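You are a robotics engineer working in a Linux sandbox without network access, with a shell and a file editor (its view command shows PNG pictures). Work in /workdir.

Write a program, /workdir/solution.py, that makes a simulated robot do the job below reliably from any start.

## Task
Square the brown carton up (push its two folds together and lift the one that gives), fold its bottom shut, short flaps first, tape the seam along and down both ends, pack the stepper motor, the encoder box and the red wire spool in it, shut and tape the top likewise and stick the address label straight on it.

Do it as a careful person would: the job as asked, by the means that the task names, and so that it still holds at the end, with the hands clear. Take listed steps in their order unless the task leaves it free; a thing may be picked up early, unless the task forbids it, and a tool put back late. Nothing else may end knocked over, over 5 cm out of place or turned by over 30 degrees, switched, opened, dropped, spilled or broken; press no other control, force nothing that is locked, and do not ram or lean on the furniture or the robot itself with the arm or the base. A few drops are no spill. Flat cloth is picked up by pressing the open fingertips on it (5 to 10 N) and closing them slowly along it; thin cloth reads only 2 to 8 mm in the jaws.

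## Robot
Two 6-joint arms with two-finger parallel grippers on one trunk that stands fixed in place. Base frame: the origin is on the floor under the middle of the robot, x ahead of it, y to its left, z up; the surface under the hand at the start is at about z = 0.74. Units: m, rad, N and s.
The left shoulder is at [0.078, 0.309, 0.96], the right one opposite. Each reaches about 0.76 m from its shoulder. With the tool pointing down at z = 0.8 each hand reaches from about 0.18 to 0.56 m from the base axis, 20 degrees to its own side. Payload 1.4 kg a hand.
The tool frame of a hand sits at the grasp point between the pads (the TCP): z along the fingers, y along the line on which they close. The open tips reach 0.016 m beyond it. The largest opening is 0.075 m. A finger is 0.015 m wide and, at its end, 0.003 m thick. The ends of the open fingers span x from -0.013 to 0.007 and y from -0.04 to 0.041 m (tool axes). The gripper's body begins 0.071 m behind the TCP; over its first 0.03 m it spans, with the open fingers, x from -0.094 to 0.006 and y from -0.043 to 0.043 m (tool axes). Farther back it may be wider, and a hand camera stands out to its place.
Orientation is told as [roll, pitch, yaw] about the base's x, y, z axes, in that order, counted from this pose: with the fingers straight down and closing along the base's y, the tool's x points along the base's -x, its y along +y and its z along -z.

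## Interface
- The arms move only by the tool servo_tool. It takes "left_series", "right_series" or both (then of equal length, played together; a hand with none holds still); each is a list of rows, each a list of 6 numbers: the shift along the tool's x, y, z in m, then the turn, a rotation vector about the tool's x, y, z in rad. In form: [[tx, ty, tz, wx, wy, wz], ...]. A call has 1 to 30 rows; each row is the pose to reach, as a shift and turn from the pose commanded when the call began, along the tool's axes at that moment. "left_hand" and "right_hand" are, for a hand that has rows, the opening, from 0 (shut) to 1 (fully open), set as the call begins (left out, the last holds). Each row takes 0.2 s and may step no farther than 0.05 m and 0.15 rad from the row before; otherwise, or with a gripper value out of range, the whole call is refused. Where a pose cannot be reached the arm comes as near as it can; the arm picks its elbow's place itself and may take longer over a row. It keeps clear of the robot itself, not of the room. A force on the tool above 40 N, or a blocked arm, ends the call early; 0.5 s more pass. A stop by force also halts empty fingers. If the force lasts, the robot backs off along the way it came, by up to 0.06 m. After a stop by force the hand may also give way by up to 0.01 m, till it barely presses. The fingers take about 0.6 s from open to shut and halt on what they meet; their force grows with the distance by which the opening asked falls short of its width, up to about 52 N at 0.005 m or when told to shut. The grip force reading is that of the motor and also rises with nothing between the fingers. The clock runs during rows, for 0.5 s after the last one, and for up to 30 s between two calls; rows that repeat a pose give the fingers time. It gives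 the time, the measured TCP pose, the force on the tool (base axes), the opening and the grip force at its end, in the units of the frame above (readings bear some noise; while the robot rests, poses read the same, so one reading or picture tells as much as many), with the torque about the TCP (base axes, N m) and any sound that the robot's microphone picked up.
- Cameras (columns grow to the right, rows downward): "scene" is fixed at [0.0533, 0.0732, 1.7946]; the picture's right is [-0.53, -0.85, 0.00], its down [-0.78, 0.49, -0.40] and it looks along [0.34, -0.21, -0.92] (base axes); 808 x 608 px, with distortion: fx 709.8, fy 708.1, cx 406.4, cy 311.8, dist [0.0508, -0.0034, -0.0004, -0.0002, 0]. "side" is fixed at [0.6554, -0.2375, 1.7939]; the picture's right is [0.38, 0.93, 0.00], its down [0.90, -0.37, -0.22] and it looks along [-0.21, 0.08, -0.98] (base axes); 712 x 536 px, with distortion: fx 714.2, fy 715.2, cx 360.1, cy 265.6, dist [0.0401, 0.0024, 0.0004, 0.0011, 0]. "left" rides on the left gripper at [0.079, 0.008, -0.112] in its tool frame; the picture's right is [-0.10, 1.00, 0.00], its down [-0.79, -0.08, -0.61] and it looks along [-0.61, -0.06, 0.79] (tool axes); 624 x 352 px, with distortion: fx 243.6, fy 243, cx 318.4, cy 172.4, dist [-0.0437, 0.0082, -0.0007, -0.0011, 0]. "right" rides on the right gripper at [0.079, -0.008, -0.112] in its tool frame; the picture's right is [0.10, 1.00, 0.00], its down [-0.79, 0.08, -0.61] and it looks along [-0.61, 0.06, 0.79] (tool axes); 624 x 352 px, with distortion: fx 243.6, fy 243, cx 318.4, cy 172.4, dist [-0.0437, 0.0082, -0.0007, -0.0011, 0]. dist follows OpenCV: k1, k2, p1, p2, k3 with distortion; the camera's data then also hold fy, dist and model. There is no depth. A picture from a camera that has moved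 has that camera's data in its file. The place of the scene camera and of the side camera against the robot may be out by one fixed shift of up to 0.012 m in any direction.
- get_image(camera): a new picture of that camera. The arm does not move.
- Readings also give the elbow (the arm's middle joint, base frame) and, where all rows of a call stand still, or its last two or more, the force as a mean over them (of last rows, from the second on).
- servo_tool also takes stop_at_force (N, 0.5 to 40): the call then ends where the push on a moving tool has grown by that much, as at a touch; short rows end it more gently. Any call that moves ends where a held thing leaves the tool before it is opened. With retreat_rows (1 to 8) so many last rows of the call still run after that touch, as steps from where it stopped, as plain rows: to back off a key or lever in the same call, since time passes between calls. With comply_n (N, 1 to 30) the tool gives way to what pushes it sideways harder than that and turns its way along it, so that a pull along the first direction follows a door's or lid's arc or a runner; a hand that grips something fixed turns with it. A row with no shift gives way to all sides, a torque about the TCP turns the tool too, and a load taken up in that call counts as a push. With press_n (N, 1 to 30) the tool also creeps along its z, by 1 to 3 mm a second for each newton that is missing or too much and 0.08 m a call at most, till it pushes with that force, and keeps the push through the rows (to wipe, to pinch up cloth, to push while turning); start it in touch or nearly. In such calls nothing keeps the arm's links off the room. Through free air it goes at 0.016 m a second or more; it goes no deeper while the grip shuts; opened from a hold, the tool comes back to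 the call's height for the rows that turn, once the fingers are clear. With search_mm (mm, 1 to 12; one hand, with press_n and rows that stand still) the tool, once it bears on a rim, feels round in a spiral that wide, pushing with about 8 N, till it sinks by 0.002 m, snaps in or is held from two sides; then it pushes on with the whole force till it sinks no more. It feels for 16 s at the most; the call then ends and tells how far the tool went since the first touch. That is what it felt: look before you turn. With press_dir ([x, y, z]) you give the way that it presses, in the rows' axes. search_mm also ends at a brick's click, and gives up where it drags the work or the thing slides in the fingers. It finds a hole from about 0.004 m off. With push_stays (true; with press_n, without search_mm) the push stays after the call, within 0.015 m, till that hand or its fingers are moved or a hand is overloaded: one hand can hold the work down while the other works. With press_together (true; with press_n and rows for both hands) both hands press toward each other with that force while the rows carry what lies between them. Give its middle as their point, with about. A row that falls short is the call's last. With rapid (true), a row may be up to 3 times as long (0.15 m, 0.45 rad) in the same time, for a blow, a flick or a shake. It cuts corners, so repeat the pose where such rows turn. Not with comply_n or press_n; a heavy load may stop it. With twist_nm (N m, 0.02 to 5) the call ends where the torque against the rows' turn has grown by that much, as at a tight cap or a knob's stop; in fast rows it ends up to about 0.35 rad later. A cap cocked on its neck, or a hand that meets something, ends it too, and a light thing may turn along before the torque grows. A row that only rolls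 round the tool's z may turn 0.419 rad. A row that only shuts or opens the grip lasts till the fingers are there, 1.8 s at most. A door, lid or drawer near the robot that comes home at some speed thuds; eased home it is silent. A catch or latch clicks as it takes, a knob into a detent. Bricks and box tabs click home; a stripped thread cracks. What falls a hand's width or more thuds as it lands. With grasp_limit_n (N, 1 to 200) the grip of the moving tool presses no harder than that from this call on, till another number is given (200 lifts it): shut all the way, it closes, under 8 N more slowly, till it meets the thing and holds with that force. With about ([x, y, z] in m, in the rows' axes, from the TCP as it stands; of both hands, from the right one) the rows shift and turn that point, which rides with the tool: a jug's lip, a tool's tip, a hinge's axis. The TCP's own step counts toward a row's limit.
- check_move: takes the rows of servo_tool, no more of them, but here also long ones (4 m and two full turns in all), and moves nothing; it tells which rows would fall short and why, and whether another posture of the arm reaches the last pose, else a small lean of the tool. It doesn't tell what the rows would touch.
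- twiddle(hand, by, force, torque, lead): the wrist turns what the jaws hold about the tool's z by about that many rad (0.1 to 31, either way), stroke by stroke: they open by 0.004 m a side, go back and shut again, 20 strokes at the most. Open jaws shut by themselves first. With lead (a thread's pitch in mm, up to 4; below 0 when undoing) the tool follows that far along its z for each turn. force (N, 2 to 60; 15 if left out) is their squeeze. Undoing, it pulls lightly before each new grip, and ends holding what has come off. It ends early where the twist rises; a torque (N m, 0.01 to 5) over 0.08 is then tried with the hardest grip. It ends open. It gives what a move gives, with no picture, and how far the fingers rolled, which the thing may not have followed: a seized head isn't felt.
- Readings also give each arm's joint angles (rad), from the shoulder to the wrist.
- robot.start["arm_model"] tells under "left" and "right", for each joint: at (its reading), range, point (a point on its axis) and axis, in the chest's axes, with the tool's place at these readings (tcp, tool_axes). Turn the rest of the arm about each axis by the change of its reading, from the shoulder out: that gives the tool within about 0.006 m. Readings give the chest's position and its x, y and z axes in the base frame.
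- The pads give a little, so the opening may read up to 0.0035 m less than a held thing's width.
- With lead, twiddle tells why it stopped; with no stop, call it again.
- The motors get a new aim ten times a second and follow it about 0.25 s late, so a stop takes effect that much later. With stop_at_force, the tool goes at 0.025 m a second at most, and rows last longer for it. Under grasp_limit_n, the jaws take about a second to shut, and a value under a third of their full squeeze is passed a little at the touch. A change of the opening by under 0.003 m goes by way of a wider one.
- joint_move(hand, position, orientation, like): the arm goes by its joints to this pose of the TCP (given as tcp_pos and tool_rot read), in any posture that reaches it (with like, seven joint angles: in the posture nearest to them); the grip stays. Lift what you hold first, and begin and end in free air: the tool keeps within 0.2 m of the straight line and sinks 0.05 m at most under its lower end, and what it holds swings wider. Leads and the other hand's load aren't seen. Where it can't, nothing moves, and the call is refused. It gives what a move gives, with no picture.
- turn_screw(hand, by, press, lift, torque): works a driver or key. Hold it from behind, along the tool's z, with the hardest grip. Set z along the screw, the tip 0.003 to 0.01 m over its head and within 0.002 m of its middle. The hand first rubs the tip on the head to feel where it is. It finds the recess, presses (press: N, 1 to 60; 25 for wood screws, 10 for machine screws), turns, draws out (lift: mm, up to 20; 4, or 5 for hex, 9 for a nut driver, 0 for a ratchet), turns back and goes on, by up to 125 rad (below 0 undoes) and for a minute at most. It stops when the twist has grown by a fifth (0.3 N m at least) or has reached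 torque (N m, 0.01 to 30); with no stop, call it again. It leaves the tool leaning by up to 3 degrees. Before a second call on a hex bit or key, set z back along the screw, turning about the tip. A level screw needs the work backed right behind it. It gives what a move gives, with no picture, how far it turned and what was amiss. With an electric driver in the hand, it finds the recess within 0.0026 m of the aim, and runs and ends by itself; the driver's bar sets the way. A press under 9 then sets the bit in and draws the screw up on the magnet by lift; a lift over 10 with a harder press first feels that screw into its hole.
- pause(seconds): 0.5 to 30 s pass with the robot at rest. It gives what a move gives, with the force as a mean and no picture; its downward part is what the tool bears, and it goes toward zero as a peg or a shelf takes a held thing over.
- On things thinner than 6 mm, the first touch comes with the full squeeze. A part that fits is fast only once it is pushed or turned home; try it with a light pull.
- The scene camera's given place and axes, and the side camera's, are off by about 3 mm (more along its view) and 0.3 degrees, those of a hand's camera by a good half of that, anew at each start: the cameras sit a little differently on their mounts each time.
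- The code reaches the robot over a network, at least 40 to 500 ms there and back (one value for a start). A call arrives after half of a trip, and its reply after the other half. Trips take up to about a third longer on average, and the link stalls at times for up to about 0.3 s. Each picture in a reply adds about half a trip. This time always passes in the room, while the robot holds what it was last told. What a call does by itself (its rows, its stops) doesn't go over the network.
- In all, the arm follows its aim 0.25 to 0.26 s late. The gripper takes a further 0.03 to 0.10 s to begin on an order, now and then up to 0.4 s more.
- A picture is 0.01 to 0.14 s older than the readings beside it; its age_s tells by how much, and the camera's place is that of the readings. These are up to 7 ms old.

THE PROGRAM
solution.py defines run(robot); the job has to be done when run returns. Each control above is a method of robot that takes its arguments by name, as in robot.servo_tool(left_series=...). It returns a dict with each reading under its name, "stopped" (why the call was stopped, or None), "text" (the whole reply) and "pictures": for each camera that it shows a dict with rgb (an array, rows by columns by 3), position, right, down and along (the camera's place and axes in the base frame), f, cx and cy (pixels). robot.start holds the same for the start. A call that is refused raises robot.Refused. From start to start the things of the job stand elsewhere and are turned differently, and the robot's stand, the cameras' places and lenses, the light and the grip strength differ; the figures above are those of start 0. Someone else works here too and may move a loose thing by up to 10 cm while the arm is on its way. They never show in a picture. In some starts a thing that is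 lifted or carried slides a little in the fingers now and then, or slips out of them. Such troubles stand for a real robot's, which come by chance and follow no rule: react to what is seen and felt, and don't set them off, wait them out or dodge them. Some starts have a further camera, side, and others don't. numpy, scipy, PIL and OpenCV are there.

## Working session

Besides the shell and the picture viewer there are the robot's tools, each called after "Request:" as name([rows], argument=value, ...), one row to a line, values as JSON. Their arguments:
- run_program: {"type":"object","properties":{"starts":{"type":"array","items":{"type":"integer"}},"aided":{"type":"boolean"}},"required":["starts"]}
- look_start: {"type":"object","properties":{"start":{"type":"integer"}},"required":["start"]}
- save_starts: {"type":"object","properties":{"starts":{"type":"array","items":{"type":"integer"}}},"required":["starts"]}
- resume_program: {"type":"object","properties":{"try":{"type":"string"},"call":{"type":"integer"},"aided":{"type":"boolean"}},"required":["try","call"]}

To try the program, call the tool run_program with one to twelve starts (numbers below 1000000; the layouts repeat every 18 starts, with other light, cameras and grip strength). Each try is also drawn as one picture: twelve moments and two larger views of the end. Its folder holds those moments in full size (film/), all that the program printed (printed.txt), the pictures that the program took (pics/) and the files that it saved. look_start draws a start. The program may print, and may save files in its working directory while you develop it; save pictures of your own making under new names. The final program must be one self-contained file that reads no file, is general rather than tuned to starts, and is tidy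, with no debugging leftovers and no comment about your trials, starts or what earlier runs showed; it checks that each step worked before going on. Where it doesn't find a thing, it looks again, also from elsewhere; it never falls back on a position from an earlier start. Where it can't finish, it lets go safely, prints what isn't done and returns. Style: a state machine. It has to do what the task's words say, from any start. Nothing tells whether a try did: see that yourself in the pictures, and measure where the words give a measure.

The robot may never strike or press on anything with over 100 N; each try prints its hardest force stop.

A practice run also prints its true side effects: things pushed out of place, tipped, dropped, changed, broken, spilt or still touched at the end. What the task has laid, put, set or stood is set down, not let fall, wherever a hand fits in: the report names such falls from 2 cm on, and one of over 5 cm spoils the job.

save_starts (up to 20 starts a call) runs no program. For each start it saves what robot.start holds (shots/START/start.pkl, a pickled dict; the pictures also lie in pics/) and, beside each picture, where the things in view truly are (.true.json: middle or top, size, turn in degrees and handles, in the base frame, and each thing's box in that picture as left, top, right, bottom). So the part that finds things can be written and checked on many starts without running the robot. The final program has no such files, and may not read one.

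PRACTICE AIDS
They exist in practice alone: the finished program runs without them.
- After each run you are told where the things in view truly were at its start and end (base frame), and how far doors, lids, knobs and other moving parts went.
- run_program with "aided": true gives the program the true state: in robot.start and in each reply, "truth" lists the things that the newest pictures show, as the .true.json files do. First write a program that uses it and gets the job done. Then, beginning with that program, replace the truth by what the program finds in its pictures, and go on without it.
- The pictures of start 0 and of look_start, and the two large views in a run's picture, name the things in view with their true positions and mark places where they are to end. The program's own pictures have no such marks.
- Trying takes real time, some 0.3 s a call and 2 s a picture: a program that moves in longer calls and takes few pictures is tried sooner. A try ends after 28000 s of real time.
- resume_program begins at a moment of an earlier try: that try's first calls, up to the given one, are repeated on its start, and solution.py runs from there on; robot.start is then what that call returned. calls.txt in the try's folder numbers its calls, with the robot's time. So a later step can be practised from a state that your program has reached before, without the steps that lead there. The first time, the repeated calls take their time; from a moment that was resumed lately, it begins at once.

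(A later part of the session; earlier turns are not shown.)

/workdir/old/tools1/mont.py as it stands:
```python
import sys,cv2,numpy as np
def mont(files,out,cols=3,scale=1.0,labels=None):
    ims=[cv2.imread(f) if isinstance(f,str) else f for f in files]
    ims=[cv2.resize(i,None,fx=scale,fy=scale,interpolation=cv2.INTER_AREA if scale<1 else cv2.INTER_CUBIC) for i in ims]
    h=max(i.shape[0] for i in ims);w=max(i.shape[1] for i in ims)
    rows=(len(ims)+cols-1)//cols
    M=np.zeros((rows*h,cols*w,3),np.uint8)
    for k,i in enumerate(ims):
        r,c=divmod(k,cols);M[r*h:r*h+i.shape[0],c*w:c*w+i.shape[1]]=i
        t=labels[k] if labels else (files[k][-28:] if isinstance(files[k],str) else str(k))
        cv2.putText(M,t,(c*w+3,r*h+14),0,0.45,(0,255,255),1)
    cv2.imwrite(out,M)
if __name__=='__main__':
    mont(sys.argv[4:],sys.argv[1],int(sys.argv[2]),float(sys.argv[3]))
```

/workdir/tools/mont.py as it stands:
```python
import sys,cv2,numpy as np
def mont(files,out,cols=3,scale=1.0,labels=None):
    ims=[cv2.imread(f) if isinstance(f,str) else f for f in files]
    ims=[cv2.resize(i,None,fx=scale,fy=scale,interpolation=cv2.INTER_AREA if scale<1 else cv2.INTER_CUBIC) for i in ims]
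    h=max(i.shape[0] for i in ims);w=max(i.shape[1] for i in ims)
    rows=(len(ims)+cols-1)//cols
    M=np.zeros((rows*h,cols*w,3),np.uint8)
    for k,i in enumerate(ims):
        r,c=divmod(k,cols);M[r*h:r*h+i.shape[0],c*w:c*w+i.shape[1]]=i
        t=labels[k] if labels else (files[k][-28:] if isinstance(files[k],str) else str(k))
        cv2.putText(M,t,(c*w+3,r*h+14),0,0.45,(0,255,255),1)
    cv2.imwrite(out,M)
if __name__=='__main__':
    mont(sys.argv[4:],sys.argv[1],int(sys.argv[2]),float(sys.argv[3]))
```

```bash
cd /workdir; sed -n 262,640p src/job.py
```

```text
    return np.array([label_spot(carton, side) @ frame([x, 0, z], R) for x, z in ((.03, .07), (.035, .035), (.046, .014), (.086, .014), (.11, .075))])


MOST_VISITS = {'make_room': 12, 'align': 40, 'raise_fold': 16, 'square_up': 10, 'fold_long': 12, 'pack': 24, 'turn': 18}
AGAIN_FROM = {'raise_fold': 'align', 'fold_far': 'fold_long', 'tape': 'turn', 'return_gun': 'check_seam', 'stick_label': 'press_label'}


class Job(Bench):
    """The state machine: each state is a method that does one step, checks it and names the next state."""

    def __init__(self, robot):
        super().__init__(robot)
        self.visits = Counter()
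        self.gun_home, self.gun_lost, self.laid_whole = None, False, False
        self.packed, self.doubts, self.label_side, self.empty_pinch = {}, [], 1, None

    def work(self, state='survey'):
        while state:
            state = self.step(state)

    def step(self, state):
        """Runs one state and names the next; after trouble, that is the state from which to try again."""
        self.visits[state] += 1
        if self.visits[state] > MOST_VISITS.get(state, 8):
            self.give_up(state)
            return None
        try:
            return getattr(self, state)()
        except Trouble as why:
            print('%s: %s' % (state, why))
            self.recover()
            return AGAIN_FROM.get(state, state)

    def recover(self):
        """Draws the hands back, sets down what they still hold, and notes where a lost thing must have fallen."""
        bot, self.examined = self.bot, None
        for _ in range(3):
            try:
                lost = {side: held for side, held in bot.holding.items() if held.name in WIDTH and bot.opening(side) < 0.6 * WIDTH[held.name]}
                for side, (name, grasp) in lost.items():
                    self.places[name] = place_of(bot.pose(side) @ inv(grasp))
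                    self.gun_lost |= name == GUN
                    del bot.holding[side]
                bot.move({s: [T, self.raised(s, shifted(T, -0.02 * T[:3, 2]), 0.05)] for s in SIDES for T in [bot.pose(s)]}, 0.12)
                self.park(*(side for side in SIDES if side not in bot.holding))
                for side, (name, _) in list(bot.holding.items()):
                    if name == GUN:
                        self.lay_gun()
                    elif name in ITEMS:
                        self.put(side, on_table(*self.places[name]))
                self.park(*SIDES)
                return
            except Trouble as why:
                print('drawing back: %s' % why)

    def give_up(self, state):
        """Lets go of what the hands may still hold, low over a free spot of the table, and tells what is left undone."""
        self.recover()
        for side, (name, grasp) in list(self.bot.holding.items()):
            far = np.linalg.norm(MAP - self.bot.arm[side].base[:2] - [0.35, 0], axis=-1)
            spot = MAP.reshape(-1, 2)[(far + ~self.free_cells(0.07)).argmin()]
            with suppress(Trouble):
                self.travel(side, (on_table(*spot, math.pi, -0.035) if name == LABEL else on_table(*spot, 0, 0.005)) @ grasp)
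                self.let_go(side, OPEN)
        print('Not done: the step "%s", and all that follows it.' % state.replace('_', ' '))

    def survey(self):
        self.places, self.front, self.left = take_stock(self.eyes, self.overview((0, 8, -8, 4, -4)[(self.visits['survey'] - 1) % 5]))
        self.gun_home = self.places[GUN]
        return 'make_room'

    def flat_spot(self):
        """Where the flat carton is opened: across the robot, next to the tape gun, and short of the feeder and the leaflet."""
        y = self.places[GUN][1] + 0.32
        beside = 1.4 * max(self.places[LABEL][1] - y - 0.32, 0)
        farthest = min(0.42, 0.66 + 0.85 * y, self.places[LEAFLET][0] - 0.17, self.places[LABEL][0] - 0.19 + beside)
        return V(max(self.front + 0.125, farthest), y, math.pi / 2)

    def work_spot(self, yaw=90):
        return V(np.clip(0.43, self.front + 0.085, self.front + 0.21), -0.155, rad(yaw))

    def wanted_room(self):
        """How far each cell of the map lies outside the room that the work on the carton takes."""
        spot = self.work_spot()
        boxes = [box(on_table(*spot), 0.14, 0.13, 1)]
        if FLAT in self.places:
            start, goal = self.places[FLAT], self.flat_spot()
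            goal[2] = start[2] + wrap(goal[2] - start[2])
            boxes += [box(on_table(*place), 0.195, TUBE + 0.005, 1) for place in np.linspace(start, goal, 7)]
            boxes.append(box(on_table(*goal) @ frame([0.25, 0, 0]), 0.06, 0.08, 1))
        return distances(np.dstack([MAP, np.full(MAP.shape[:2], TABLE)]), boxes)

    def spare_room(self, name):
        return self.wanted_room().flat[np.linalg.norm(MAP - self.places[name][:2], axis=-1).argmin()]

    def make_room(self):
        name = min(ITEMS, key=self.spare_room)
        if self.spare_room(name) > 0.04:
            return 'align'
        if not self.sight_item(name):
            raise Trouble('the %s is not to be seen' % name)
        self.clear_away(name)
        return 'make_room'

    def clear_away(self, name):
        """Sets an item aside; where its neighbours leave the fingers no room, one of them instead."""
        loose = sorted((item for item in ITEMS if item in self.places), key=lambda item: norm((self.places[item] - self.places[name])[:2]))
        close = [item for item in loose if norm((self.places[item] - self.places[name])[:2]) < 0.1]
        if not any(self.set_aside(item, 0.35) for item in close):
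            self.give_room(name)
            self.set_aside(name, -1)

    def give_room(self, name):
        """Slides the carton away from an item that has come to lie close beside it."""
        def apart(carton, but):
            points = np.concatenate(solids(carton.boxes()))
            return distances(points * [1, 1, 0] + (TABLE + 0.02) * EZ, but).min()
        item, others = boxes_of(name, self.places[name]), self.boxes([CARTON, name])
        if self.carton and apart(self.carton, item) < 0.04:
            steps = [V(x, y, 0) for x in (0, -0.04, -0.075, 0.04) for y in (0, -0.04, 0.04, -0.08, 0.08)]
            moved = [self.carton.changed(place=self.carton.numbers[:3] + step) for step in steps]
            moved = [carton for carton in moved if carton.numbers[0] > self.front + 0.07 and apart(carton, others) > 0.01]
            moved.sort(key=lambda carton: -min(apart(carton, item), 0.07))
            self.note('room', apart(self.carton, item), *[carton.numbers[:2] for carton in moved[:3]])
            if any(self.carry(STANDING, carton.numbers[:3]) for carton in moved[:5]):
                self.examine()
                self.sight_item(name)

    def set_aside(self, name, least):
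        """Puts an item on a free spot out of the carton's way, where the right hand can take it."""
        reach = {side: np.linalg.norm(MAP - self.bot.arm[side].base[:2], axis=-1) for side in SIDES}
        room = self.wanted_room()
        cost = reach['right'] + 6 * np.maximum(0.06 - room, 0) + 3 * (room < 0.046) + 5 * (reach['left'] > 0.57) + 5 * (MAP[..., 0] < 0.23)
        cost += sum(weight * ~self.free_cells(margin, [name]) for margin, weight in ((0.03, 5), (0.042, 0.3), (0.055, 0.12), (0.07, 0.04)))
        places = []
        for _ in range(8):
            spot = MAP.reshape(-1, 2)[cost.argmin()]
            if not places or cost.min() < 3:
                places += [V(*spot, rad(yaw)) for yaw in range(0, ALIKE[name], 15)]
            cost += cells_near(spot, 0.035)
        ready = Carton(STANDING, True, np.r_[self.work_spot(), 0, np.radians(FLARED)])
        endings, boxes = self.endings('right', name, self.slots(name, ready)), self.obstacles(None, [name, FLAT, CARTON]) + ready.boxes()
        marks = V(*[self.choose_grasp('right', name, place, endings, boxes, 360 // ALIKE[name]).mark for place in places])
        self.note('stage ()', marks.max(), endings[1].max())
        goals = np.array([on_table(*place) for place in places])
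        return self.shift(name, Goals(goals, np.minimum(marks + 0.7 - marks.max(), 0.7) * 2 - 0.7, self.obstacles(None, [name])), least)

    def slots(self, name, carton):
        """Where in the carton an item may go: the first two at the ends, the last between them."""
        floor, half = carton.floor(), KINDS[name].parts[0][1]
        inside = carton.boxes() + [box(floor @ P @ T, *size) for item, P in self.packed.items() for T, size in KINDS[item].parts]
        yaws, room = ((0,), 0.02) if name == SPOOL else (range(-20, 21, 10), 0.007)
        girth = drum(frame([0, 0, 0.025]), half[0], 0) if name == SPOOL else solid(frame([0, 0, 0.025]), *half[:2], 0)
        end, middle, options = LONG - half[0] - room - 0.002, (0, 0.008, 0.016, 0.024), []
        for xs in {MOTOR: ([end], [-end], middle), ENCODER: ([-end], [end], middle), SPOOL: (middle, [end], [-end])}[name]:
            goals = np.array([floor @ frame([x, y, 0], Rz(rad(yaw))) for x in xs for y in (0, -0.012, 0.012) for yaw in yaws])
            options.append((goals, V(*[distances(apply(goal, girth), inside).min() / room for goal in goals])))
        goals, marks = max(options, key=lambda option: min(option[1].max(), 0.5))
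        return Goals(goals, marks, self.obstacles(None, [name, CARTON, FLAT]) + inside, WALL + FLAP + 0.025, floor[:3, 3])

    def endings(self, side, name, goals):
        """For each grasp of the thing, the best of the goals and its mark."""
        places = np.concatenate([goals.poses @ frame(R=Rz(rad(yaw))) for yaw in range(0, 360, ALIKE[name])])
        limb, poses = self.limb(side, WIDTH[name] + 0.014), places[:, None] @ grasps(name)[0]
        own = np.resize(goals.marks, len(places))[:, None]
        marks = np.minimum(own, 0.9) * np.ones(poses.shape[:2])
        for z in np.linspace(0, goals.height, 1 + round(goals.height / 0.05)):
            ok = marks > -0.5
            marks[ok] = np.minimum(marks[ok], limb.rate(self.raised(side, poses[ok], z, goals.middle), goals.boxes, False)[1])
        marks += 0.01 * own
        return places[marks.argmax(0)], marks.max(0)

    def choose_grasp(self, side, name, place, endings, boxes, ways=None):
        """The grasp with which the hand has most room, both in taking the thing from this place and in putting it down."""
        held, approach, cost = grasps(name)
        poses, cost = on_table(*place) @ approach[:, :ways], cost[:, :ways]
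        limb = self.limb(side, OPEN)
        q, first = limb.rate(poses, boxes, False)
        for z in (0.035, 0.07):
            first = np.minimum(first, limb.rate(self.raised(side, poses, z), boxes, False)[1])
        mark = np.minimum(first.reshape(cost.shape), endings[1][:, None]) - cost + 0.05 * np.minimum(first, 0.7).reshape(cost.shape)
        far = ((q - self.bot.angles(side)) ** 2).sum(1).reshape(cost.shape)
        best = np.unravel_index((mark - 0.008 * far).argmax(), mark.shape)
        return Grasp(poses[best], held[best[0]], endings[0][best[0]], mark[best])

    def shift(self, name, goals, least=-1.0):
        """Brings a thing to one of the goals with the hand that is better placed for that; tells if one had room enough."""
        endings, boxes = {side: self.endings(side, name, goals) for side in SIDES}, self.obstacles(None, [name])
        plans = {side: self.choose_grasp(side, name, self.places[name], endings[side], boxes) for side in SIDES}
        side = max(SIDES, key=lambda s: plans[s].mark + 0.02 * OUT[s])
        if plans[side].mark < least * endings['right'][1].max() - 0.06:
            return False
        self.park(OTHER[side])
        self.find_from_above(side, name, plans[side].pose)
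        plan = self.choose_grasp(side, name, self.places[name], endings[side], boxes)
        self.note('take', side, name, describe(plan.pose), describe(plan.goal @ plan.grasp), plan.mark)
        if plan.mark < min(plans[side].mark, 0.5) - 0.2:
            raise Trouble('the %s is no longer where the hand can take it' % name)
        self.take(side, name, plan.pose, plan.grasp)
        self.put(side, plan.goal, goals.height, goals.middle)
        if OUT[side] * self.bot.pose(side)[1, 3] < -0.03 and goals.height < WALL:
            self.park(side)
        return True

    def raised(self, side, T, height, middle=None):
        """The pose this much higher, and nearer to a middle; high up the wrist can only hold the hand leaning away from the shoulder."""
        p = T[..., :3, 3]
        out, inward = p - self.bot.arm[side].base, 0 if middle is None else (middle - p) * [2, 2, 0]
        Z = Rz(np.arctan2(out[..., 1], out[..., 0]))
        return frame(p + height * (EZ + inward), Z @ Ry(-2.6 * max(height - 0.025, 0)) @ Z.swapaxes(-1, -2) @ T[..., :3, :3])

    def find_from_above(self, side, name, T):
        """Looks at a thing with the hand turned as for the grasp T, so that the arm's flaws are alike in both."""
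        distance = 0.27 if name == GUN else 0.19
        above = shifted(self.eyes.vantage(side, V(*self.places[name][:2], T[2, 3]), T[:3, :3], distance), 0, 0, 0.01)
        if self.limb(side, OPEN).rate(above, self.obstacles(side), False)[1][0] > 0.4:
            self.travel(side, above, OPEN)
            views = without([self.shoot(side)], solids([b for other, place in self.places.items() if other != name for b in boxes_of(other, place)]))
            fit = self.eyes.fit(views, [model_of(name, self.places[name], 0.006)], (14, 10, 6, 4, 3))
            if self.accept(name, fit) is None and not self.visits['doubt']:
                self.visits['doubt'] = 1
                raise Trouble('the %s is no longer where it was seen' % name)
        self.visits['doubt'] = 0

    def take(self, side, name, T, grasp):
        """Comes down on a thing to the pose T, grips it and lifts it; the grasp is the hand's pose in the thing's frame."""
        bot = self.bot
        way = [self.raised(side, T, z) for z in (0.06, 0.025, 0)]
        self.travel(side, way[0], OPEN)
        lack = (way[0] - bot.pose(side))[:3, 3]
        bot.move({side: [shifted(pose, lack) for pose in way[:2]]}, 0.1)
        bot.settle({side: way[1]})
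        bot.move({side: shifted(bot.aim(side), 0, 0, -0.025)}, 0.08)
        self.grip_squarely(side, name, wrap(place_of(T @ inv(grasp))[2] - self.places[name][2], rad(ALIKE[name])))
        self.note('gripped', bot.opening(side), (bot.pose(side) - T)[:3, 3])
        if not 0.7 < bot.opening(side) / WIDTH[name] < 1.45 or gap(bot.pose(side), T)[0] > 0.016:
            self.let_go(side, OPEN)
            raise Trouble('the %s was not gripped' % name)
        bot.holding[side] = Held(name, shifted(grasp, 0, 0, bot.pose(side)[2, 3] - T[2, 3]))
        self.places[name] = place_of(bot.pose(side) @ inv(grasp))
        bot.move({side: [self.raised(side, bot.aim(side), z) for z in (0.025, 0.07)]}, 0.08)

    def grip_squarely(self, side, name, twist):
        """Shuts the jaws; if they catch a thing by its edges, from which it could snap out, they try again somewhat turned."""
        bot, T = self.bot, self.bot.aim(side)
        poses = frame(T[:3, 3], Rz(np.radians([0, -12, 12, -24, 24]) * math.copysign(1, twist)) @ T[:3, :3])
        marks = self.limb(side, OPEN).rate(poses, self.obstacles(None, [name]))[1]
        for k in [0, *1 + np.flatnonzero(marks[1:] > 0)]:
            if k:
                self.note('askew', bot.opening(side), deg(twist), int(k))
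                bot.grip({side: WIDTH[name] + 0.02}, 3)
            bot.move({side: poses[k]}, grips={side: WIDTH[name] + 0.016}, rest=1)
            bot.grip({side: 0}, 6, grasp_limit_n=200 if name == GUN else 35)
            if bot.opening(side) < WIDTH[name] + 0.0035:
                return

    def put(self, side, goal, height=0.06, middle=None):
        """Sets what the hand holds down at this pose; where it lands on something, a little farther off or nearer."""
        bot, (name, grasp) = self.bot, self.bot.holding[side]
        for spot in (goal @ frame([x, 0, 0]) for x in (0, 0.013, -0.013)):
            T = spot @ grasp
            way = [self.raised(side, T, z, middle) for z in np.linspace(height, 0.025, 5)]
            self.travel(side, way[0], speed=0.16)
            lack = (way[0] - bot.pose(side))[:3, 3]
            bot.move({side: [shifted(pose, lack) for pose in way]}, 0.12)
            if bot.pose(side)[2, 3] < way[-1][2, 3] + 0.02:
                bot.settle({side: way[-1]})
                bot.move({side: shifted(bot.aim(side), (T - way[-1])[:3, 3] - (0.013 if name == GUN else 0.005) * EZ)}, 0.06, rest=1)
            self.note('put', bot.opening(side), (bot.pose(side) - T)[:3, 3])
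            gripped = bot.opening(side) > WIDTH[name] / 2
            if gripped and bot.pose(side)[2, 3] < T[2, 3] + 0.016:
                self.places[name] = place_of(spot)
                return self.let_go(side, bot.opening(side) + (0.04 if name == GUN else 0.014), height, middle)
            bot.move({side: way[::-1]}, 0.12)
            if not gripped:
                break
        raise Trouble('the %s could not be set down' % name)

    def let_go(self, side, opening, height=0.06, middle=None):
        self.bot.holding.pop(side, None)
        self.bot.grip({side: opening}, 3, grasp_limit_n=200)
        self.bot.move({side: [self.raised(side, self.bot.pose(side), z, middle) for z in np.linspace(0, height, 5)[1:]]}, 0.15)

    def align(self):
        """Slides the flat carton to its spot under two fingertips."""
        bot = self.bot
        self.sight(FLAT, SIDES, (0.3, 0.33))
        start = self.places[FLAT]
        step = self.flat_spot() - start
        step[2] = wrap(step[2])
        if (abs(step) < [0.03, 0.018, rad(6)]).all():
            return 'raise_fold'
        if min(map(self.spare_room, ITEMS)) < 0.025:
            return 'make_room'
        step /= max(1, abs(step[2]) / rad(50))
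        ways = {}
        for side in SIDES:
            spots = [V(*(start + t * step)[:2], TABLE + 0.009) + OUT[side] * 0.1 * level(math.pi / 2 + (t - 0.5) * step[2]) for t in np.linspace(0, 1, 5)]
            Rs = orientations(range(-120, 121, 15), (20, 30, 40, 50), (0,))
            Rs = Rs[Rs[:, 1, 2] * OUT[side] < -0.1]
            marks = np.min([self.limb(side, 0).rate(tip_at(p, Rs), self.obstacles(None, [FLAT]))[1] for p in spots], 0)
            ways[side] = [tip_at(p, Rs[np.argmax(marks - 0.1 * Rs[:, 1, 2] * OUT[side] - 0.3 * Rs[:, 2, 2])]) for p in spots]
            self.note(side, describe(ways[side][0]), marks.max())
        self.both_to({s: shifted(ways[s][0], 0, 0, 0.03) for s in SIDES}, dict.fromkeys(SIDES, 0.0))
        bot.move({s: bot.arm[s].loaded(ways[s][0], -6 * EZ) for s in SIDES}, 0.08)
        ends = {s: (bot.pose(s) + ways[s][-1] - ways[s][0])[:3, 3] for s in SIDES}
        self.note('pressed')
        bot.move({s: [bot.arm[s].loaded(T, -6 * EZ) for T in ways[s][1:]] for s in SIDES}, 0.07)
        for _ in range(3):
            lack = {s: (ends[s] - bot.pose(s)[:3, 3]) * [1, 1, 0] for s in SIDES}
            self.note('dragged', *lack.values())
            if max(map(norm, lack.values())) > 0.006:
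                bot.move({s: shifted(bot.aim(s), lack[s].clip(-0.02, 0.02)) for s in SIDES}, 0.07)
        bot.move({s: [bot.pose(s), shifted(bot.pose(s), 0, 0, 0.05)] for s in SIDES}, 0.12)
        self.places[FLAT] = start + step
        return 'align'

    def both_to(self, goals, openings):
        """Both hands to their poses, first the one whose goal is freer of the other arm."""
        def room(side):
            q = self.bot.arm[side].solve(goals[side])[0]
            return self.limb(side).clearance(q[None], self.obstacles(side)[-1:]).min()
        order = sorted(SIDES, key=room, reverse=True)
        if room(order[0]) < 0.02:
            self.park(order[1])
        for side in order:
            self.travel(side, goals[side], openings[side])

    def backstop(self, F, reach, tilt):
        """The left fingertips, lying this far to the left of F and pointing at it."""
        tip = apply(F, [reach + .003 * math.cos(tilt), 0, .003 * math.sin(tilt)])
        return self.best('left', tip, [tilted(heading(-F[:3, 0]) + rad(turn), tilt, rad(roll)) for turn in (0, 12, 24, 36) for roll in (-90, 90)])

    def touch_table(self, poses):
        """Lowers the hands until their tips rest on the table; gives the poses at the heights felt."""
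        bot = self.bot
        bot.settle({s: shifted(T, 0, 0, 0.025) for s, T in poses.items()})
        bot.move({s: shifted(bot.aim(s), 0, 0, -0.036) for s in poses}, 0.03, rest=1)
        rise = {s: tip_of(bot.pose(s))[2] - tip_of(T)[2] for s, T in poses.items()}
        if max(rise.values()) > 0.011:
            raise Trouble('a hand has come down on something')
        return {s: shifted(T, 0, 0, rise[s]) for s, T in poses.items()}

    def raise_fold(self):
        """Pushes the two folds together and lifts the right one, till the carton stands open."""
        bot, F = self.bot, on_table(*self.places[FLAT])
        along, half, attempt = F[:3, 0], LONG + SHORT, self.visits['raise_fold'] - 1
        # The carton gives most easily when the left fingertip's edge meets the crease itself.
        tilts = ((35, 0), (28, -4), (33, -9), (42, 3))[attempt % 4]
        poses = {'left': self.backstop(F, half + 0.014, rad(tilts[0])),
                 'right': self.best('right', apply(F, [-half - 0.017, 0, 0]), [tilted(heading(along), rad(tilts[1]), rad(r)) for r in (90, -90)])}
        self.both_to({s: shifted(poses[s], 0, 0, 0.025) for s in SIDES}, dict.fromkeys(SIDES, 0.0))
        poses = self.touch_table(poses)
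        self.note('down')
        poses['right'] = shifted(poses['right'], 0, 0, 0.002)
        bot.move({'right': poses['right']}, 0.06)
        bot.settle({'right': poses['right']})
        bot.move({'right': shifted(bot.aim('right'), 0.052 * along)}, 0.05, rest=1)
        self.note('touch', *[tip_of(bot.pose(s)) - tip_of(poses[s]) for s in SIDES])
        poses = {s: shifted(T, along * ((tip_of(bot.pose(s)) - tip_of(T)) @ along)) for s, T in poses.items()}

        def push(angle, force, lift=1.0):
            a, sink = rad(angle), np.interp(angle, (20, 90), (0, 0.025))
            fold = shifted(poses['right'], 2 * SHORT * (1 - math.cos(a)) * along + (2 * SHORT - sink) * math.sin(a) * EZ)
            return {'left': bot.arm['left'].loaded(poses['left'], -force * along - 5 * EZ), 'right': bot.arm['right'].loaded(fold, force * along + lift * EZ)}

        def span():
            return norm(tip_of(bot.pose('left')) - tip_of(bot.pose('right')))
        self.both([push(0, 4, 0), push(0, 10, 0)], 0.05)
        flat = span()
        self.note('push', flat)
        if abs(flat - 2 * half) > 0.02:
            raise Trouble('the fingertips have missed the folds')
        for args in ((10, 10), (12, 15), (14, 20), (25, 14), (40, 10)):
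            bot.move(push(*args), 0.06)
            self.note('push', *args, span())
        opened = span() < flat - 0.012
        self.both([push(a, f) for a, f in (((55, 4), (70, 3), (90, 2), (80, 0)) if opened else ((20, 6), (3, 3), (3, 0)))], 0.08)
        self.note('raised')
```

```bash
cd /workdir; sed -n 640,916p src/job.py
```

```text
        self.note('raised')
        self.both([{'left': poses['left'], 'right': push(45 * opened, 0)['right']},
                   {'left': shifted(poses['left'], 0.02 * along + 0.05 * EZ), 'right': shifted(push(30 * opened, 0)['right'], 0.05 * EZ - 0.015 * along)}], 0.1)
        self.note('free')
        if not opened:
            return 'align'
        self.carton = Carton(LYING, False, np.r_[apply(F, [SHORT + 0.008, 0, 0])[:2], heading(along), np.zeros(5)]).leaning(rad(-64))
        del self.places[FLAT]
        return 'square_up'

    def both(self, steps, speed, **options):
        self.bot.move({side: [step[side] for step in steps] for side in steps[0]}, speed, **options)

    def square_up(self):
        """Folds the walls on past square, so that they spring back to square."""
        bot = self.bot
        self.examine([self.carton.leaning(rad(shear)) for shear in (-82, -64, -42, -10)], folds=0.02)
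        angle = 90 + deg(self.carton.numbers[3])
        if angle > 78 - 6 * self.visits['square_up']:
            return 'stand_up'
        F = on_table(*self.carton.leaning(0).numbers[:3])
        if angle < 13:
            self.places[FLAT], self.carton = self.carton.leaning(-math.pi / 2).numbers[:3], None
            return 'align'
        along, stop, lean, fork = F[:3, 0], self.backstop(F, LONG + 0.012, rad(54)), rad(23), 0.064

        def corner(degrees, tilt, right=0.0, up=0.0):
            """The open right hand astride the upper right edge: one finger pushes that on, the other bears on the upper wall."""
            a = rad(degrees)
            edge = V(-LONG - BOARD - 2 * SHORT * math.cos(a) - right, 0, 2 * BOARD + 2 * SHORT * math.sin(a) + up)
            outer = edge + fork * math.sin(lean) * V(1 / math.tan(max(a, math.pi / 2 - lean)), 0, -1)
            R = Rz(heading(along) - math.pi / 2) @ Rx(lean) @ tilted(0, rad(tilt))
            return tip_at(apply(F, outer + fork / 2 * V(math.cos(lean), 0, math.sin(lean))), R)

        def press(degrees, push, down, right=0.0):
            return bot.arm['right'].loaded(corner(degrees, tilt, right), push * along - down * EZ)
        tilt = max((15, 25, 35), key=lambda t: min(self.limb('right').rate([corner(a, t) for a in (angle, 90, 115)], TRUNK)[1].min(), 0.9))
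        self.both_to({'left': shifted(stop, 0, 0, 0.025), 'right': corner(angle, tilt, 0.02, 0.05)}, {'left': 0.0, 'right': fork})
        stop = self.touch_table({'left': stop})['left']
        bot.move({'right': [corner(angle, tilt, 0.016, 0.004), corner(angle, tilt)]}, 0.1)
        F = shifted(F, 0.01 * along)
        bot.move({'right': [press(a, 2, np.interp(a, (45, 90), (0, 4))) for a in np.linspace(angle, 92, 7)]}, 0.08, rest=1)
        self.note('bear', (bot.pose('right') - corner(92, tilt))[:3, 3])
        if bot.pose('right')[2, 3] < corner(92, tilt)[2, 3] - 0.007:
            raise Trouble('the carton has slipped from under the hand')
        bot.move({'left': stop})
        bot.move({'right': [press(100, 2, 6), press(107, 1, 10)]}, 0.08, rest=1)
        self.note('bear', (bot.pose('right') - corner(107, tilt))[:3, 3])
        bot.move({'left': [shifted(stop, 0.03 * along + 0.015 * EZ), shifted(stop, 0.08 * along + 0.08 * EZ)]}, 0.15)
        self.travel('left', tip_at(tip_of(stop) + 0.13 * along + 0.17 * EZ, tilted(rad(-40), rad(45))))
        # From here on it is enough to press down: the lower wall slides away to the right.
        bot.move({'right': [press(118, 0, 10, 0.02), press(137, 0, 10, 0.065)]}, 0.06, rest=2)
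        self.note('bear', (bot.pose('right') - corner(135, tilt, 0.06))[:3, 3])
        bot.move({'right': [press(130, 0, 3, 0.055), press(115, 0, 3, 0.03), press(100, 0, 2, 0.005), corner(88, tilt), corner(86, tilt, 0.015, 0.06)]}, 0.08)
        self.note('free')
        self.carton = self.carton.changed(place=[*F[:2, 3], heading(along)], shear=0)
        return 'square_up'

    def end_grasp(self, side, path, offset, spins):
        """The poses in which a hand's closed tips best bear on its end of the carton along the path, and their mark."""
        out, askew = OUT[side] * EX, Rz(heading(path[4][:3, 0]))
        slants = [(rad(slant), V(0, math.cos(a), math.sin(a))) for slant in range(15, 46 if spins.any() else 66, 10) for a in np.radians(range(0, 360, 15))]
        Rs = np.array([axes_zy(d * math.sin(s) - out * math.cos(s), np.cross(out, d)) @ Rz(rad(roll)) for s, d in slants for roll in range(0, 360, 20)])
        ways = np.array([tip_at(apply(T, (LONG + BOARD + 0.004) * out + offset), askew @ Rs @ Rz(-OUT[side] * spin)) for T, spin in zip(path, spins)])
        limb, boxes = self.limb(side, 0), self.obstacles(None, [CARTON])
        q, mark = limb.rate(ways[0], boxes + self.carton.boxes())
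        for poses in [shifted(ways[k], 0.035 * path[k][:3, :3] @ out) for k in (0, -1)] + list(ways[1:]):
            ok = mark > -0.3
            mark[ok] = np.minimum(mark[ok], limb.rate(poses[ok], boxes, False)[1])
        best = np.argmax(np.minimum(mark, 0.7) - Rs[:, :, 2] @ out - 0.02 * ((q - self.bot.angles(side)) ** 2).sum(1))
        return ways[:, best], mark[best]

    def carry(self, stance, place):
        """Takes the carton by its ends between both hands and brings it to this stance and place; tells if they had room for that.

        To tip it over, they take it on the near side, so that its weight turns it, and they spin along.
        As long as no flap holds it square, they bear somewhat askew, so that their squeeze squares it."""
        bot, start, shear, shares = self.bot, self.carton, self.carton.numbers[3], np.r_[np.linspace(0, 1, 9), 1]
        steps = [start._replace(stance=start.stance + t * (stance - start.stance)).changed(place=start.numbers[:3] + t * (place - start.numbers[:3]), shear=0)
                 for t in shares]
        tipped = stance != start.stance
        offset = tipped * (V(0, -0.002, 0.03) if start.stance == LYING else V(0, -0.032, 0.008))
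        askew = start.slack() * (0.008 - (0.02 if shear < 0 else 0.045) * shear)
        path = [shifted(step.pose(), 0, 0, 0.027 * (tipped and 0 < k < 9)) for k, step in enumerate(steps)]
        ways, marks = zip(*(self.end_grasp(side, path, offset + OUT[side] * askew * EY, (stance - start.stance) * shares) for side in SIDES))
        self.note('carry', *['%s %.2f' % (describe(w[0]), m) for w, m in zip(ways, marks)])
        if min(marks) < -0.1:
            return False

        def hold(k, off, force=0.0, shift=0.0):
            line = unit(tip_of(ways[0][k]) - tip_of(ways[1][k]))
            return {s: bot.arm[s].loaded(shifted(way[k], off * OUT[s] * path[k][:3, 0] + shift), force * (0.1 * tipped * EZ - OUT[s] * line))
                    for s, way in zip(SIDES, ways)}
        clear = 0.028 + 0.04 * abs(shear)
        self.both_to(hold(0, clear), dict.fromkeys(SIDES, 0.0))
        bot.settle(hold(0, clear))
        self.both([hold(0, 0), hold(0, -0.003, 5)], 0.04)
        self.note('squeezed')
        self.both([hold(k, -0.003, 5) for k in range(1, 9)], 0.12)
        lack = np.mean([(way[8] - bot.pose(s))[:3, 3] for s, way in zip(SIDES, ways)], 0)
        self.note('carried', lack)
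        shift = lack.clip(-0.015, 0.015) - 0.005 * tipped * EZ
        self.both([hold(-1, -0.003, 5, shift), hold(-1, 0, 0, shift), hold(-1, 0.03, 0, shift)], 0.05)
        self.carton = steps[-1]
        self.note('released')
        return True

    def bring(self, yaw):
        """Slides the standing carton to the work spot and squares it, unless it stands so; tells whether it had to."""
        spot = self.work_spot(yaw)
        leeway = V(0.016, 0.025, rad(4), rad(7 if self.carton.slack() else 90)) * (1 + 0.4 * self.visits['bring'])
        astray = (abs(self.carton.numbers[:4] - [*spot, rad(2)]) > leeway).any()
        self.visits['bring'] = astray * (self.visits['bring'] + 1)
        if astray and not self.carry(STANDING, spot):
            raise Trouble('the hands have no room to take the carton')
        return astray

    def stand_up(self):
        """Turns the carton so that its open end is up."""
        if self.doubts:
            self.examine(self.doubts)
            if self.carton.sealed:
                self.carton = self.carton.turned(self.stance_seen())
            self.doubts = []
        if self.carton.stance == STANDING:
            return 'flare' if self.carton.sealed else 'fold_short'
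        self.doubts = [self.carton] + [self.carton._replace(stance=stance).changed(place=self.work_spot()) for stance in (LYING, STANDING)]
        if not any(self.carry(self.carton.stance + tip, self.work_spot()) for tip in (math.pi / 2, 0)):
            raise Trouble('the hands have no room to take the carton')
        return 'stand_up'

    def on_short_flap(self, side, face, folds, tilts):
        """A hand's closed tips on the outer (1) or inner (-1) face of the short flap on its side, at these folds."""
        bearing = heading(-self.carton.hinge(END[side], 0)[:3, 0])
        strokes = [[tip_at(apply(self.carton.hinge(END[side], rad(fold)), [0.005 * face, 0, 0.058 - 0.003 * face]), tilted(bearing + OUT[side] * rad(turn), rad(tilt)))
                    for fold, tilt in zip(folds, tilts)] for turn in (15, 5, 25, -5, 35, 45, 55)]
        marks = [min(self.limb(side, 0).rate([shifted(way[0], 0, 0, 0.05 * (face < 0))] + way, TRUNK)[1].min(), 0.7) for way in strokes]
        self.note(side, describe(strokes[np.argmax(marks)][0]), max(marks))
        return strokes[np.argmax(marks)]

    def fold_short(self):
        """Folds both short flaps far down into the carton, so that they stay well inclined."""
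        bot = self.bot
        self.examine()
        if self.bring(90):
            return 'fold_short'
        self.carton = self.carton.changed(shear=0)
        folds = np.linspace(*((-75, 140) if self.carton.sealed else (-35, 160)), 9)
        ways = {s: self.on_short_flap(s, 1, folds, np.interp(folds, (0, 90, 135), (60, 44, 29))) for s in SIDES}
        self.both_to({s: ways[s][0] for s in SIDES}, dict.fromkeys(SIDES, 0.0))
        bot.settle({s: ways[s][0] for s in SIDES})
        bot.move({s: ways[s][1:] for s in SIDES}, 0.1, rest=2)
        self.note('short')
        bot.move({s: ways[s][-3:3:-1] + [shifted(ways[s][np.argmin(abs(folds))], 0, 0, 0.03)] for s in SIDES}, 0.13)
        folded = self.carton = self.carton.changed(folds=np.radians([70, 0, 70, 0]))
        self.examine()
        if (abs(self.carton.numbers - folded.numbers)[:4] < [0.025, 0.025, rad(12), rad(8)]).all():
            return 'fold_long'
        self.carton = self.carton.changed(folds=0)
        return 'fold_short'

    def on_lid(self, x, y, z, force=0.0, tilt=46, turn=10):
        """The left fingertips over the carton's rim, pressing down with this force."""
        S = self.carton.rim()
        return self.bot.arm['left'].loaded(tip_at(apply(S, [x, y, z]), S[:3, :3] @ tilted(math.pi + rad(turn), rad(tilt))), -force * EZ)

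    def fold_long(self):
        """Pins the short flaps down, folds the near flap over them and then the far one."""
        bot = self.bot
        self.examine(self.flaps_may_be((70, 0, 70, 0), (83, 0, 87, 42), AJAR))
        if min(self.carton.numbers[5::2]) > rad(42):
            return 'turn'
        if self.bring(88):
            return 'fold_long'
        S = self.carton.rim()

        def pin(side, roll, opening, y, force=0.0, out=0.0, up=0.0):
            """A finger's edge across the rim at one end; rolled, the other finger closes on the near flap."""
            R = S[:3, :3] @ tilted(math.pi * (side == 'left') + OUT[side] * rad(8 + 280 * out * (side == 'right')), rad(62), -OUT[side] * rad(roll))
            edge = V(0.007, OUT[side] * (opening / 2 + 0.005), -0.009)
            return bot.arm[side].loaded(frame(apply(S, [OUT[side] * (LONG + 0.003 + out), y, up]) - R @ edge, R), -force * EZ, edge)

        def pins(**where):
            return {'left': pin('left', 0, 0, -0.035, **where), 'right': pin('right', 15, OPEN, 0.03, **where)}
        self.note('pins', *[describe(T) + '%.2f' % bot.arm[s].solve(T)[1] for s, T in pins().items()], describe(pin('right', 90, .04, .02)) + '%.2f' % bot.arm['right'].solve(pin('right', 90, .04, .02, 12))[1], bot.arm['left'].solve(self.on_lid(.02, .025, .006, 13))[1])
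        self.both_to(pins(out=0.05, up=0.035), {'left': 0.0, 'right': OPEN})
        self.both([pins(up=0.025), pins(), pins(force=12)], 0.08, rest=1)
        self.note('pinned')
        for roll, opening, y in ((45, OPEN, .03), (70, .065, .025), (85, .05, .02), (90, .04, .02)):
            bot.move({'right': pin('right', roll, opening, y, 12)}, 0.1, grips={'right': opening}, rest=1)
        self.note('claw')
        bot.move({'left': [pins()['left'], pins(out=0.01, up=0.07)['left'], self.on_lid(.06, .02, .07), self.on_lid(.02, .025, .05)]}, 0.15)
        bot.move({'left': [self.on_lid(.02, .025, .028), self.on_lid(.02, .025, .028, 6)]}, 0.1, rest=1)
        self.note('left on')
        bot.move({'right': pin('right', 90, .065, .02, 2)}, 0.1, grips={'right': .065}, rest=1)
        bot.move({'right': [pin('right', 90, .065, .02, out=out, up=up) for out, up in ((0.008, 0.012), (0.03, 0.028), (0.08, 0.045))]}, 0.06)
        self.note('out')
        bot.move({'left': [self.on_lid(.02, .025, .006, 6), self.on_lid(.02, .025, .006, 11)]}, 0.1, rest=1)
        self.note('flat')
        self.carton = self.carton.changed(folds=np.radians([90, 0, 90, 90]))
        return 'fold_far'

    def fold_far(self):
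        """The right fingers reach over the far flap's edge and draw it down, while the left ones hold the near flap."""
        bot, angles, stations = self.bot, (0, 20, 40, 60, 80, 90), []
        self.examine(sides=['right'])
        if self.carton.numbers[7] < rad(78) or abs(apply(inv(self.carton.rim()), tip_of(bot.pose('left')))[1] - 0.03) > 0.03:
            raise Trouble('the near flap is not held flat')
        Rs = Rz(self.carton.numbers[2]) @ orientations(range(-110, -49, 10), (50, 55, 60), (-20, 0, 20))
        for a in angles:
            H = self.carton.hinge(FAR_SIDE, rad(a))
            dip = np.minimum(np.arctan2(-Rs[:, :, 2] @ H[:3, 2], Rs[:, :, 2] @ H[:3, 0]) % (2 * math.pi), math.pi / 2)
            tips = np.stack([.007 * np.sin(dip) + .022 * np.cos(dip), 0 * dip - .045, FLAP + .007 * np.cos(dip) - .022 * np.sin(dip)], -1)
            stations.append((tip_at(apply(H, tips), Rs), self.obstacles('right', [CARTON]) + self.carton.changed(folds=np.radians([90, a, 90, 90])).boxes()))
        way = self.limb('right', 0).chain(stations)
        self.note('far', describe(way[0]), describe(way[-1]))
        self.travel('right', shifted(way[0], 0, 0, 0.03), 0.0)
        bot.move({'right': [way[0]] + [bot.arm['right'].loaded(T, force * (T[:3, 0] if a < 70 else -EZ), (0, 0, -0.005))
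                                       for T, a, force in zip(way, angles, (7, 7, 6, 6, 7, 10))]}, 0.07, rest=1)
        self.note('far flat')
        bot.move({'left': [self.on_lid(.02, .025, .006), self.on_lid(.04, .04, .08)]}, 0.1)
        bot.move({'right': way[:2:-1] + [shifted(way[3], 0, 0, 0.04)]}, 0.12)
        self.note('free')
        self.carton = self.carton.changed(folds=np.radians(AJAR))
        return 'turn'

    def turn(self):
        """Turns the carton so that the tape gun can be led along its seam."""
        self.examine(self.flaps_may_be(90, AJAR))
        return 'turn' if self.bring(86 + 100 * self.work_spot()[0]) else 'take_gun'

    def at_gun(self, poses):
        """The number of the first of these poses that the right hand can come down to."""
        marks = np.min([self.limb('right', OPEN).rate(shifted(np.array(poses), 0, 0, z), TRUNK)[1] for z in (0, 0.06)], 0)
        self.note('gun ()', marks.max(), np.argmax(np.minimum(marks, 0.3) - 0.004 * np.arange(len(marks))))
        return np.argmax(np.minimum(marks, 0.3) - 0.004 * np.arange(len(marks)))

    def sight_gun(self):
        """Where someone else has moved the tape gun, that is its place from now on."""
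        before = self.places[GUN]
        if self.sight(GUN, ['right'], (0.27, 0.3)) > 0.04 and not self.gun_lost:
            self.gun_home = self.gun_home + self.places[GUN] - before
        self.gun_lost = False

    def take_gun(self):
        """The hand comes at the handle as nearly square as it can reach; the gun turns to suit it as the jaws shut."""
        self.sight_gun()
        T = on_table(*self.places[GUN]) @ GUN_GRASP
        poses = [frame(T[:3, 3], Rz(rad(turn)) @ T[:3, :3]) for turn in sorted(range(-24, 27, 2), key=abs)]
        self.take('right', GUN, poses[self.at_gun(poses)], GUN_GRASP)
        return 'tape'

    def tape(self):
        """Rolls tape up the right end, along the seam and down the left end, and cuts it; the left hand holds the carton."""
        bot, grasp, self.laid_whole = self.bot, self.bot.holding['right'].grasp, False
        end, low = LONG + RIDE, -0.048
        # What the touches show of the roller's reading, and what the aim has to add for the friction in the arm.
        zero, trim = np.zeros(3), np.zeros(3)

        def aim(x, z, lean, fx=0, fz=0):
            T = gun_at(S, V(x, 0, z) + zero + trim, lean) @ grasp
            return bot.arm['right'].loaded(T, np.array([GUN_WEIGHT * EZ, S[:3, :3] @ V(fx, 0, fz)]), apply(inv(grasp), [GUN_CENTRE, ROLLER]))

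        def roll(free, *points, speed=0.05, rest=0):
            """Through these points; along the free axes the roller is then steered back to its way."""
            bot.move({'right': [aim(*point) for point in points]}, speed, rest=rest)
            place = apply(inv(S) @ bot.pose('right') @ inv(grasp), ROLLER) - zero
            trim[:] = np.clip(trim + 0.5 * (V(points[-1][0], 0, points[-1][1]) - place), -0.025, 0.025) * [axis in free for axis in 'xyz']
            self.roller_note(S, place, points[-1])
            return place
        self.examine([self.carton], ['left'])
        S = self.carton.rim()
        self.travel('right', aim(-end - 0.05, low + 0.01, 86), speed=0.16)
        roll('yz', (-end - 0.03, low, 86), speed=0.08)
        self.travel('left', self.on_lid(.01, 0, .08, turn=0), OPEN)
        bot.move({'left': [self.on_lid(.01, 0, .035, turn=0), self.on_lid(.01, 0, .012, 8, turn=0)]}, 0.1)
        bot.move({'left': self.on_lid(.01, 0, .008, 14, turn=0)}, 0.1, grips={'left': 0.045}, rest=1)
```

```bash
cd /workdir; cat tools/pics.py | head -40; ls runs/052_start126 | head; python3 tools/pics.py 052 126 3 0.8 fold_short fold_long fold_far turn:0,1,2,3 2>&1 | tail -3
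```

```text
import pickle,glob,sys,subprocess
# pics.py RUN START cols scale state[:i,j] ...
r='runs/%s_start%s'%(sys.argv[1],sys.argv[2]); s=pickle.load(open(r+'/state.pkl','rb')); f=sorted(glob.glob(r+'/pics/*.png'),key=lambda p:int(p.split('/')[-1].split('_')[0]))
f=[x for x in f if not x.split('/')[-1].startswith('000')]
out=[]
for a in sys.argv[5:]:
    st,_,idx=a.partition(':'); l=[f[i] for i,p in enumerate(s['pics']) if p[2]==st and i<len(f)]
    print(st,len(l)); out+=[l[int(i)] for i in idx.split(',')] if idx else l
subprocess.run(['python3','tools/mont.py','v/a.png',sys.argv[3],sys.argv[4]]+out)
calls.txt
film
film.png
log.txt
pics
printed.txt
solution.py
state.pkl
fold_long 6
fold_far 5
turn 76
```

```bash
cd /workdir; python3 tools/pics.py 052 126 3 0.8 fold_short:-2,-1 fold_far:-1 turn:2,3,4,5,6,7 2>&1 | tail -3
```

```text
fold_short 4
fold_far 5
turn 76
```

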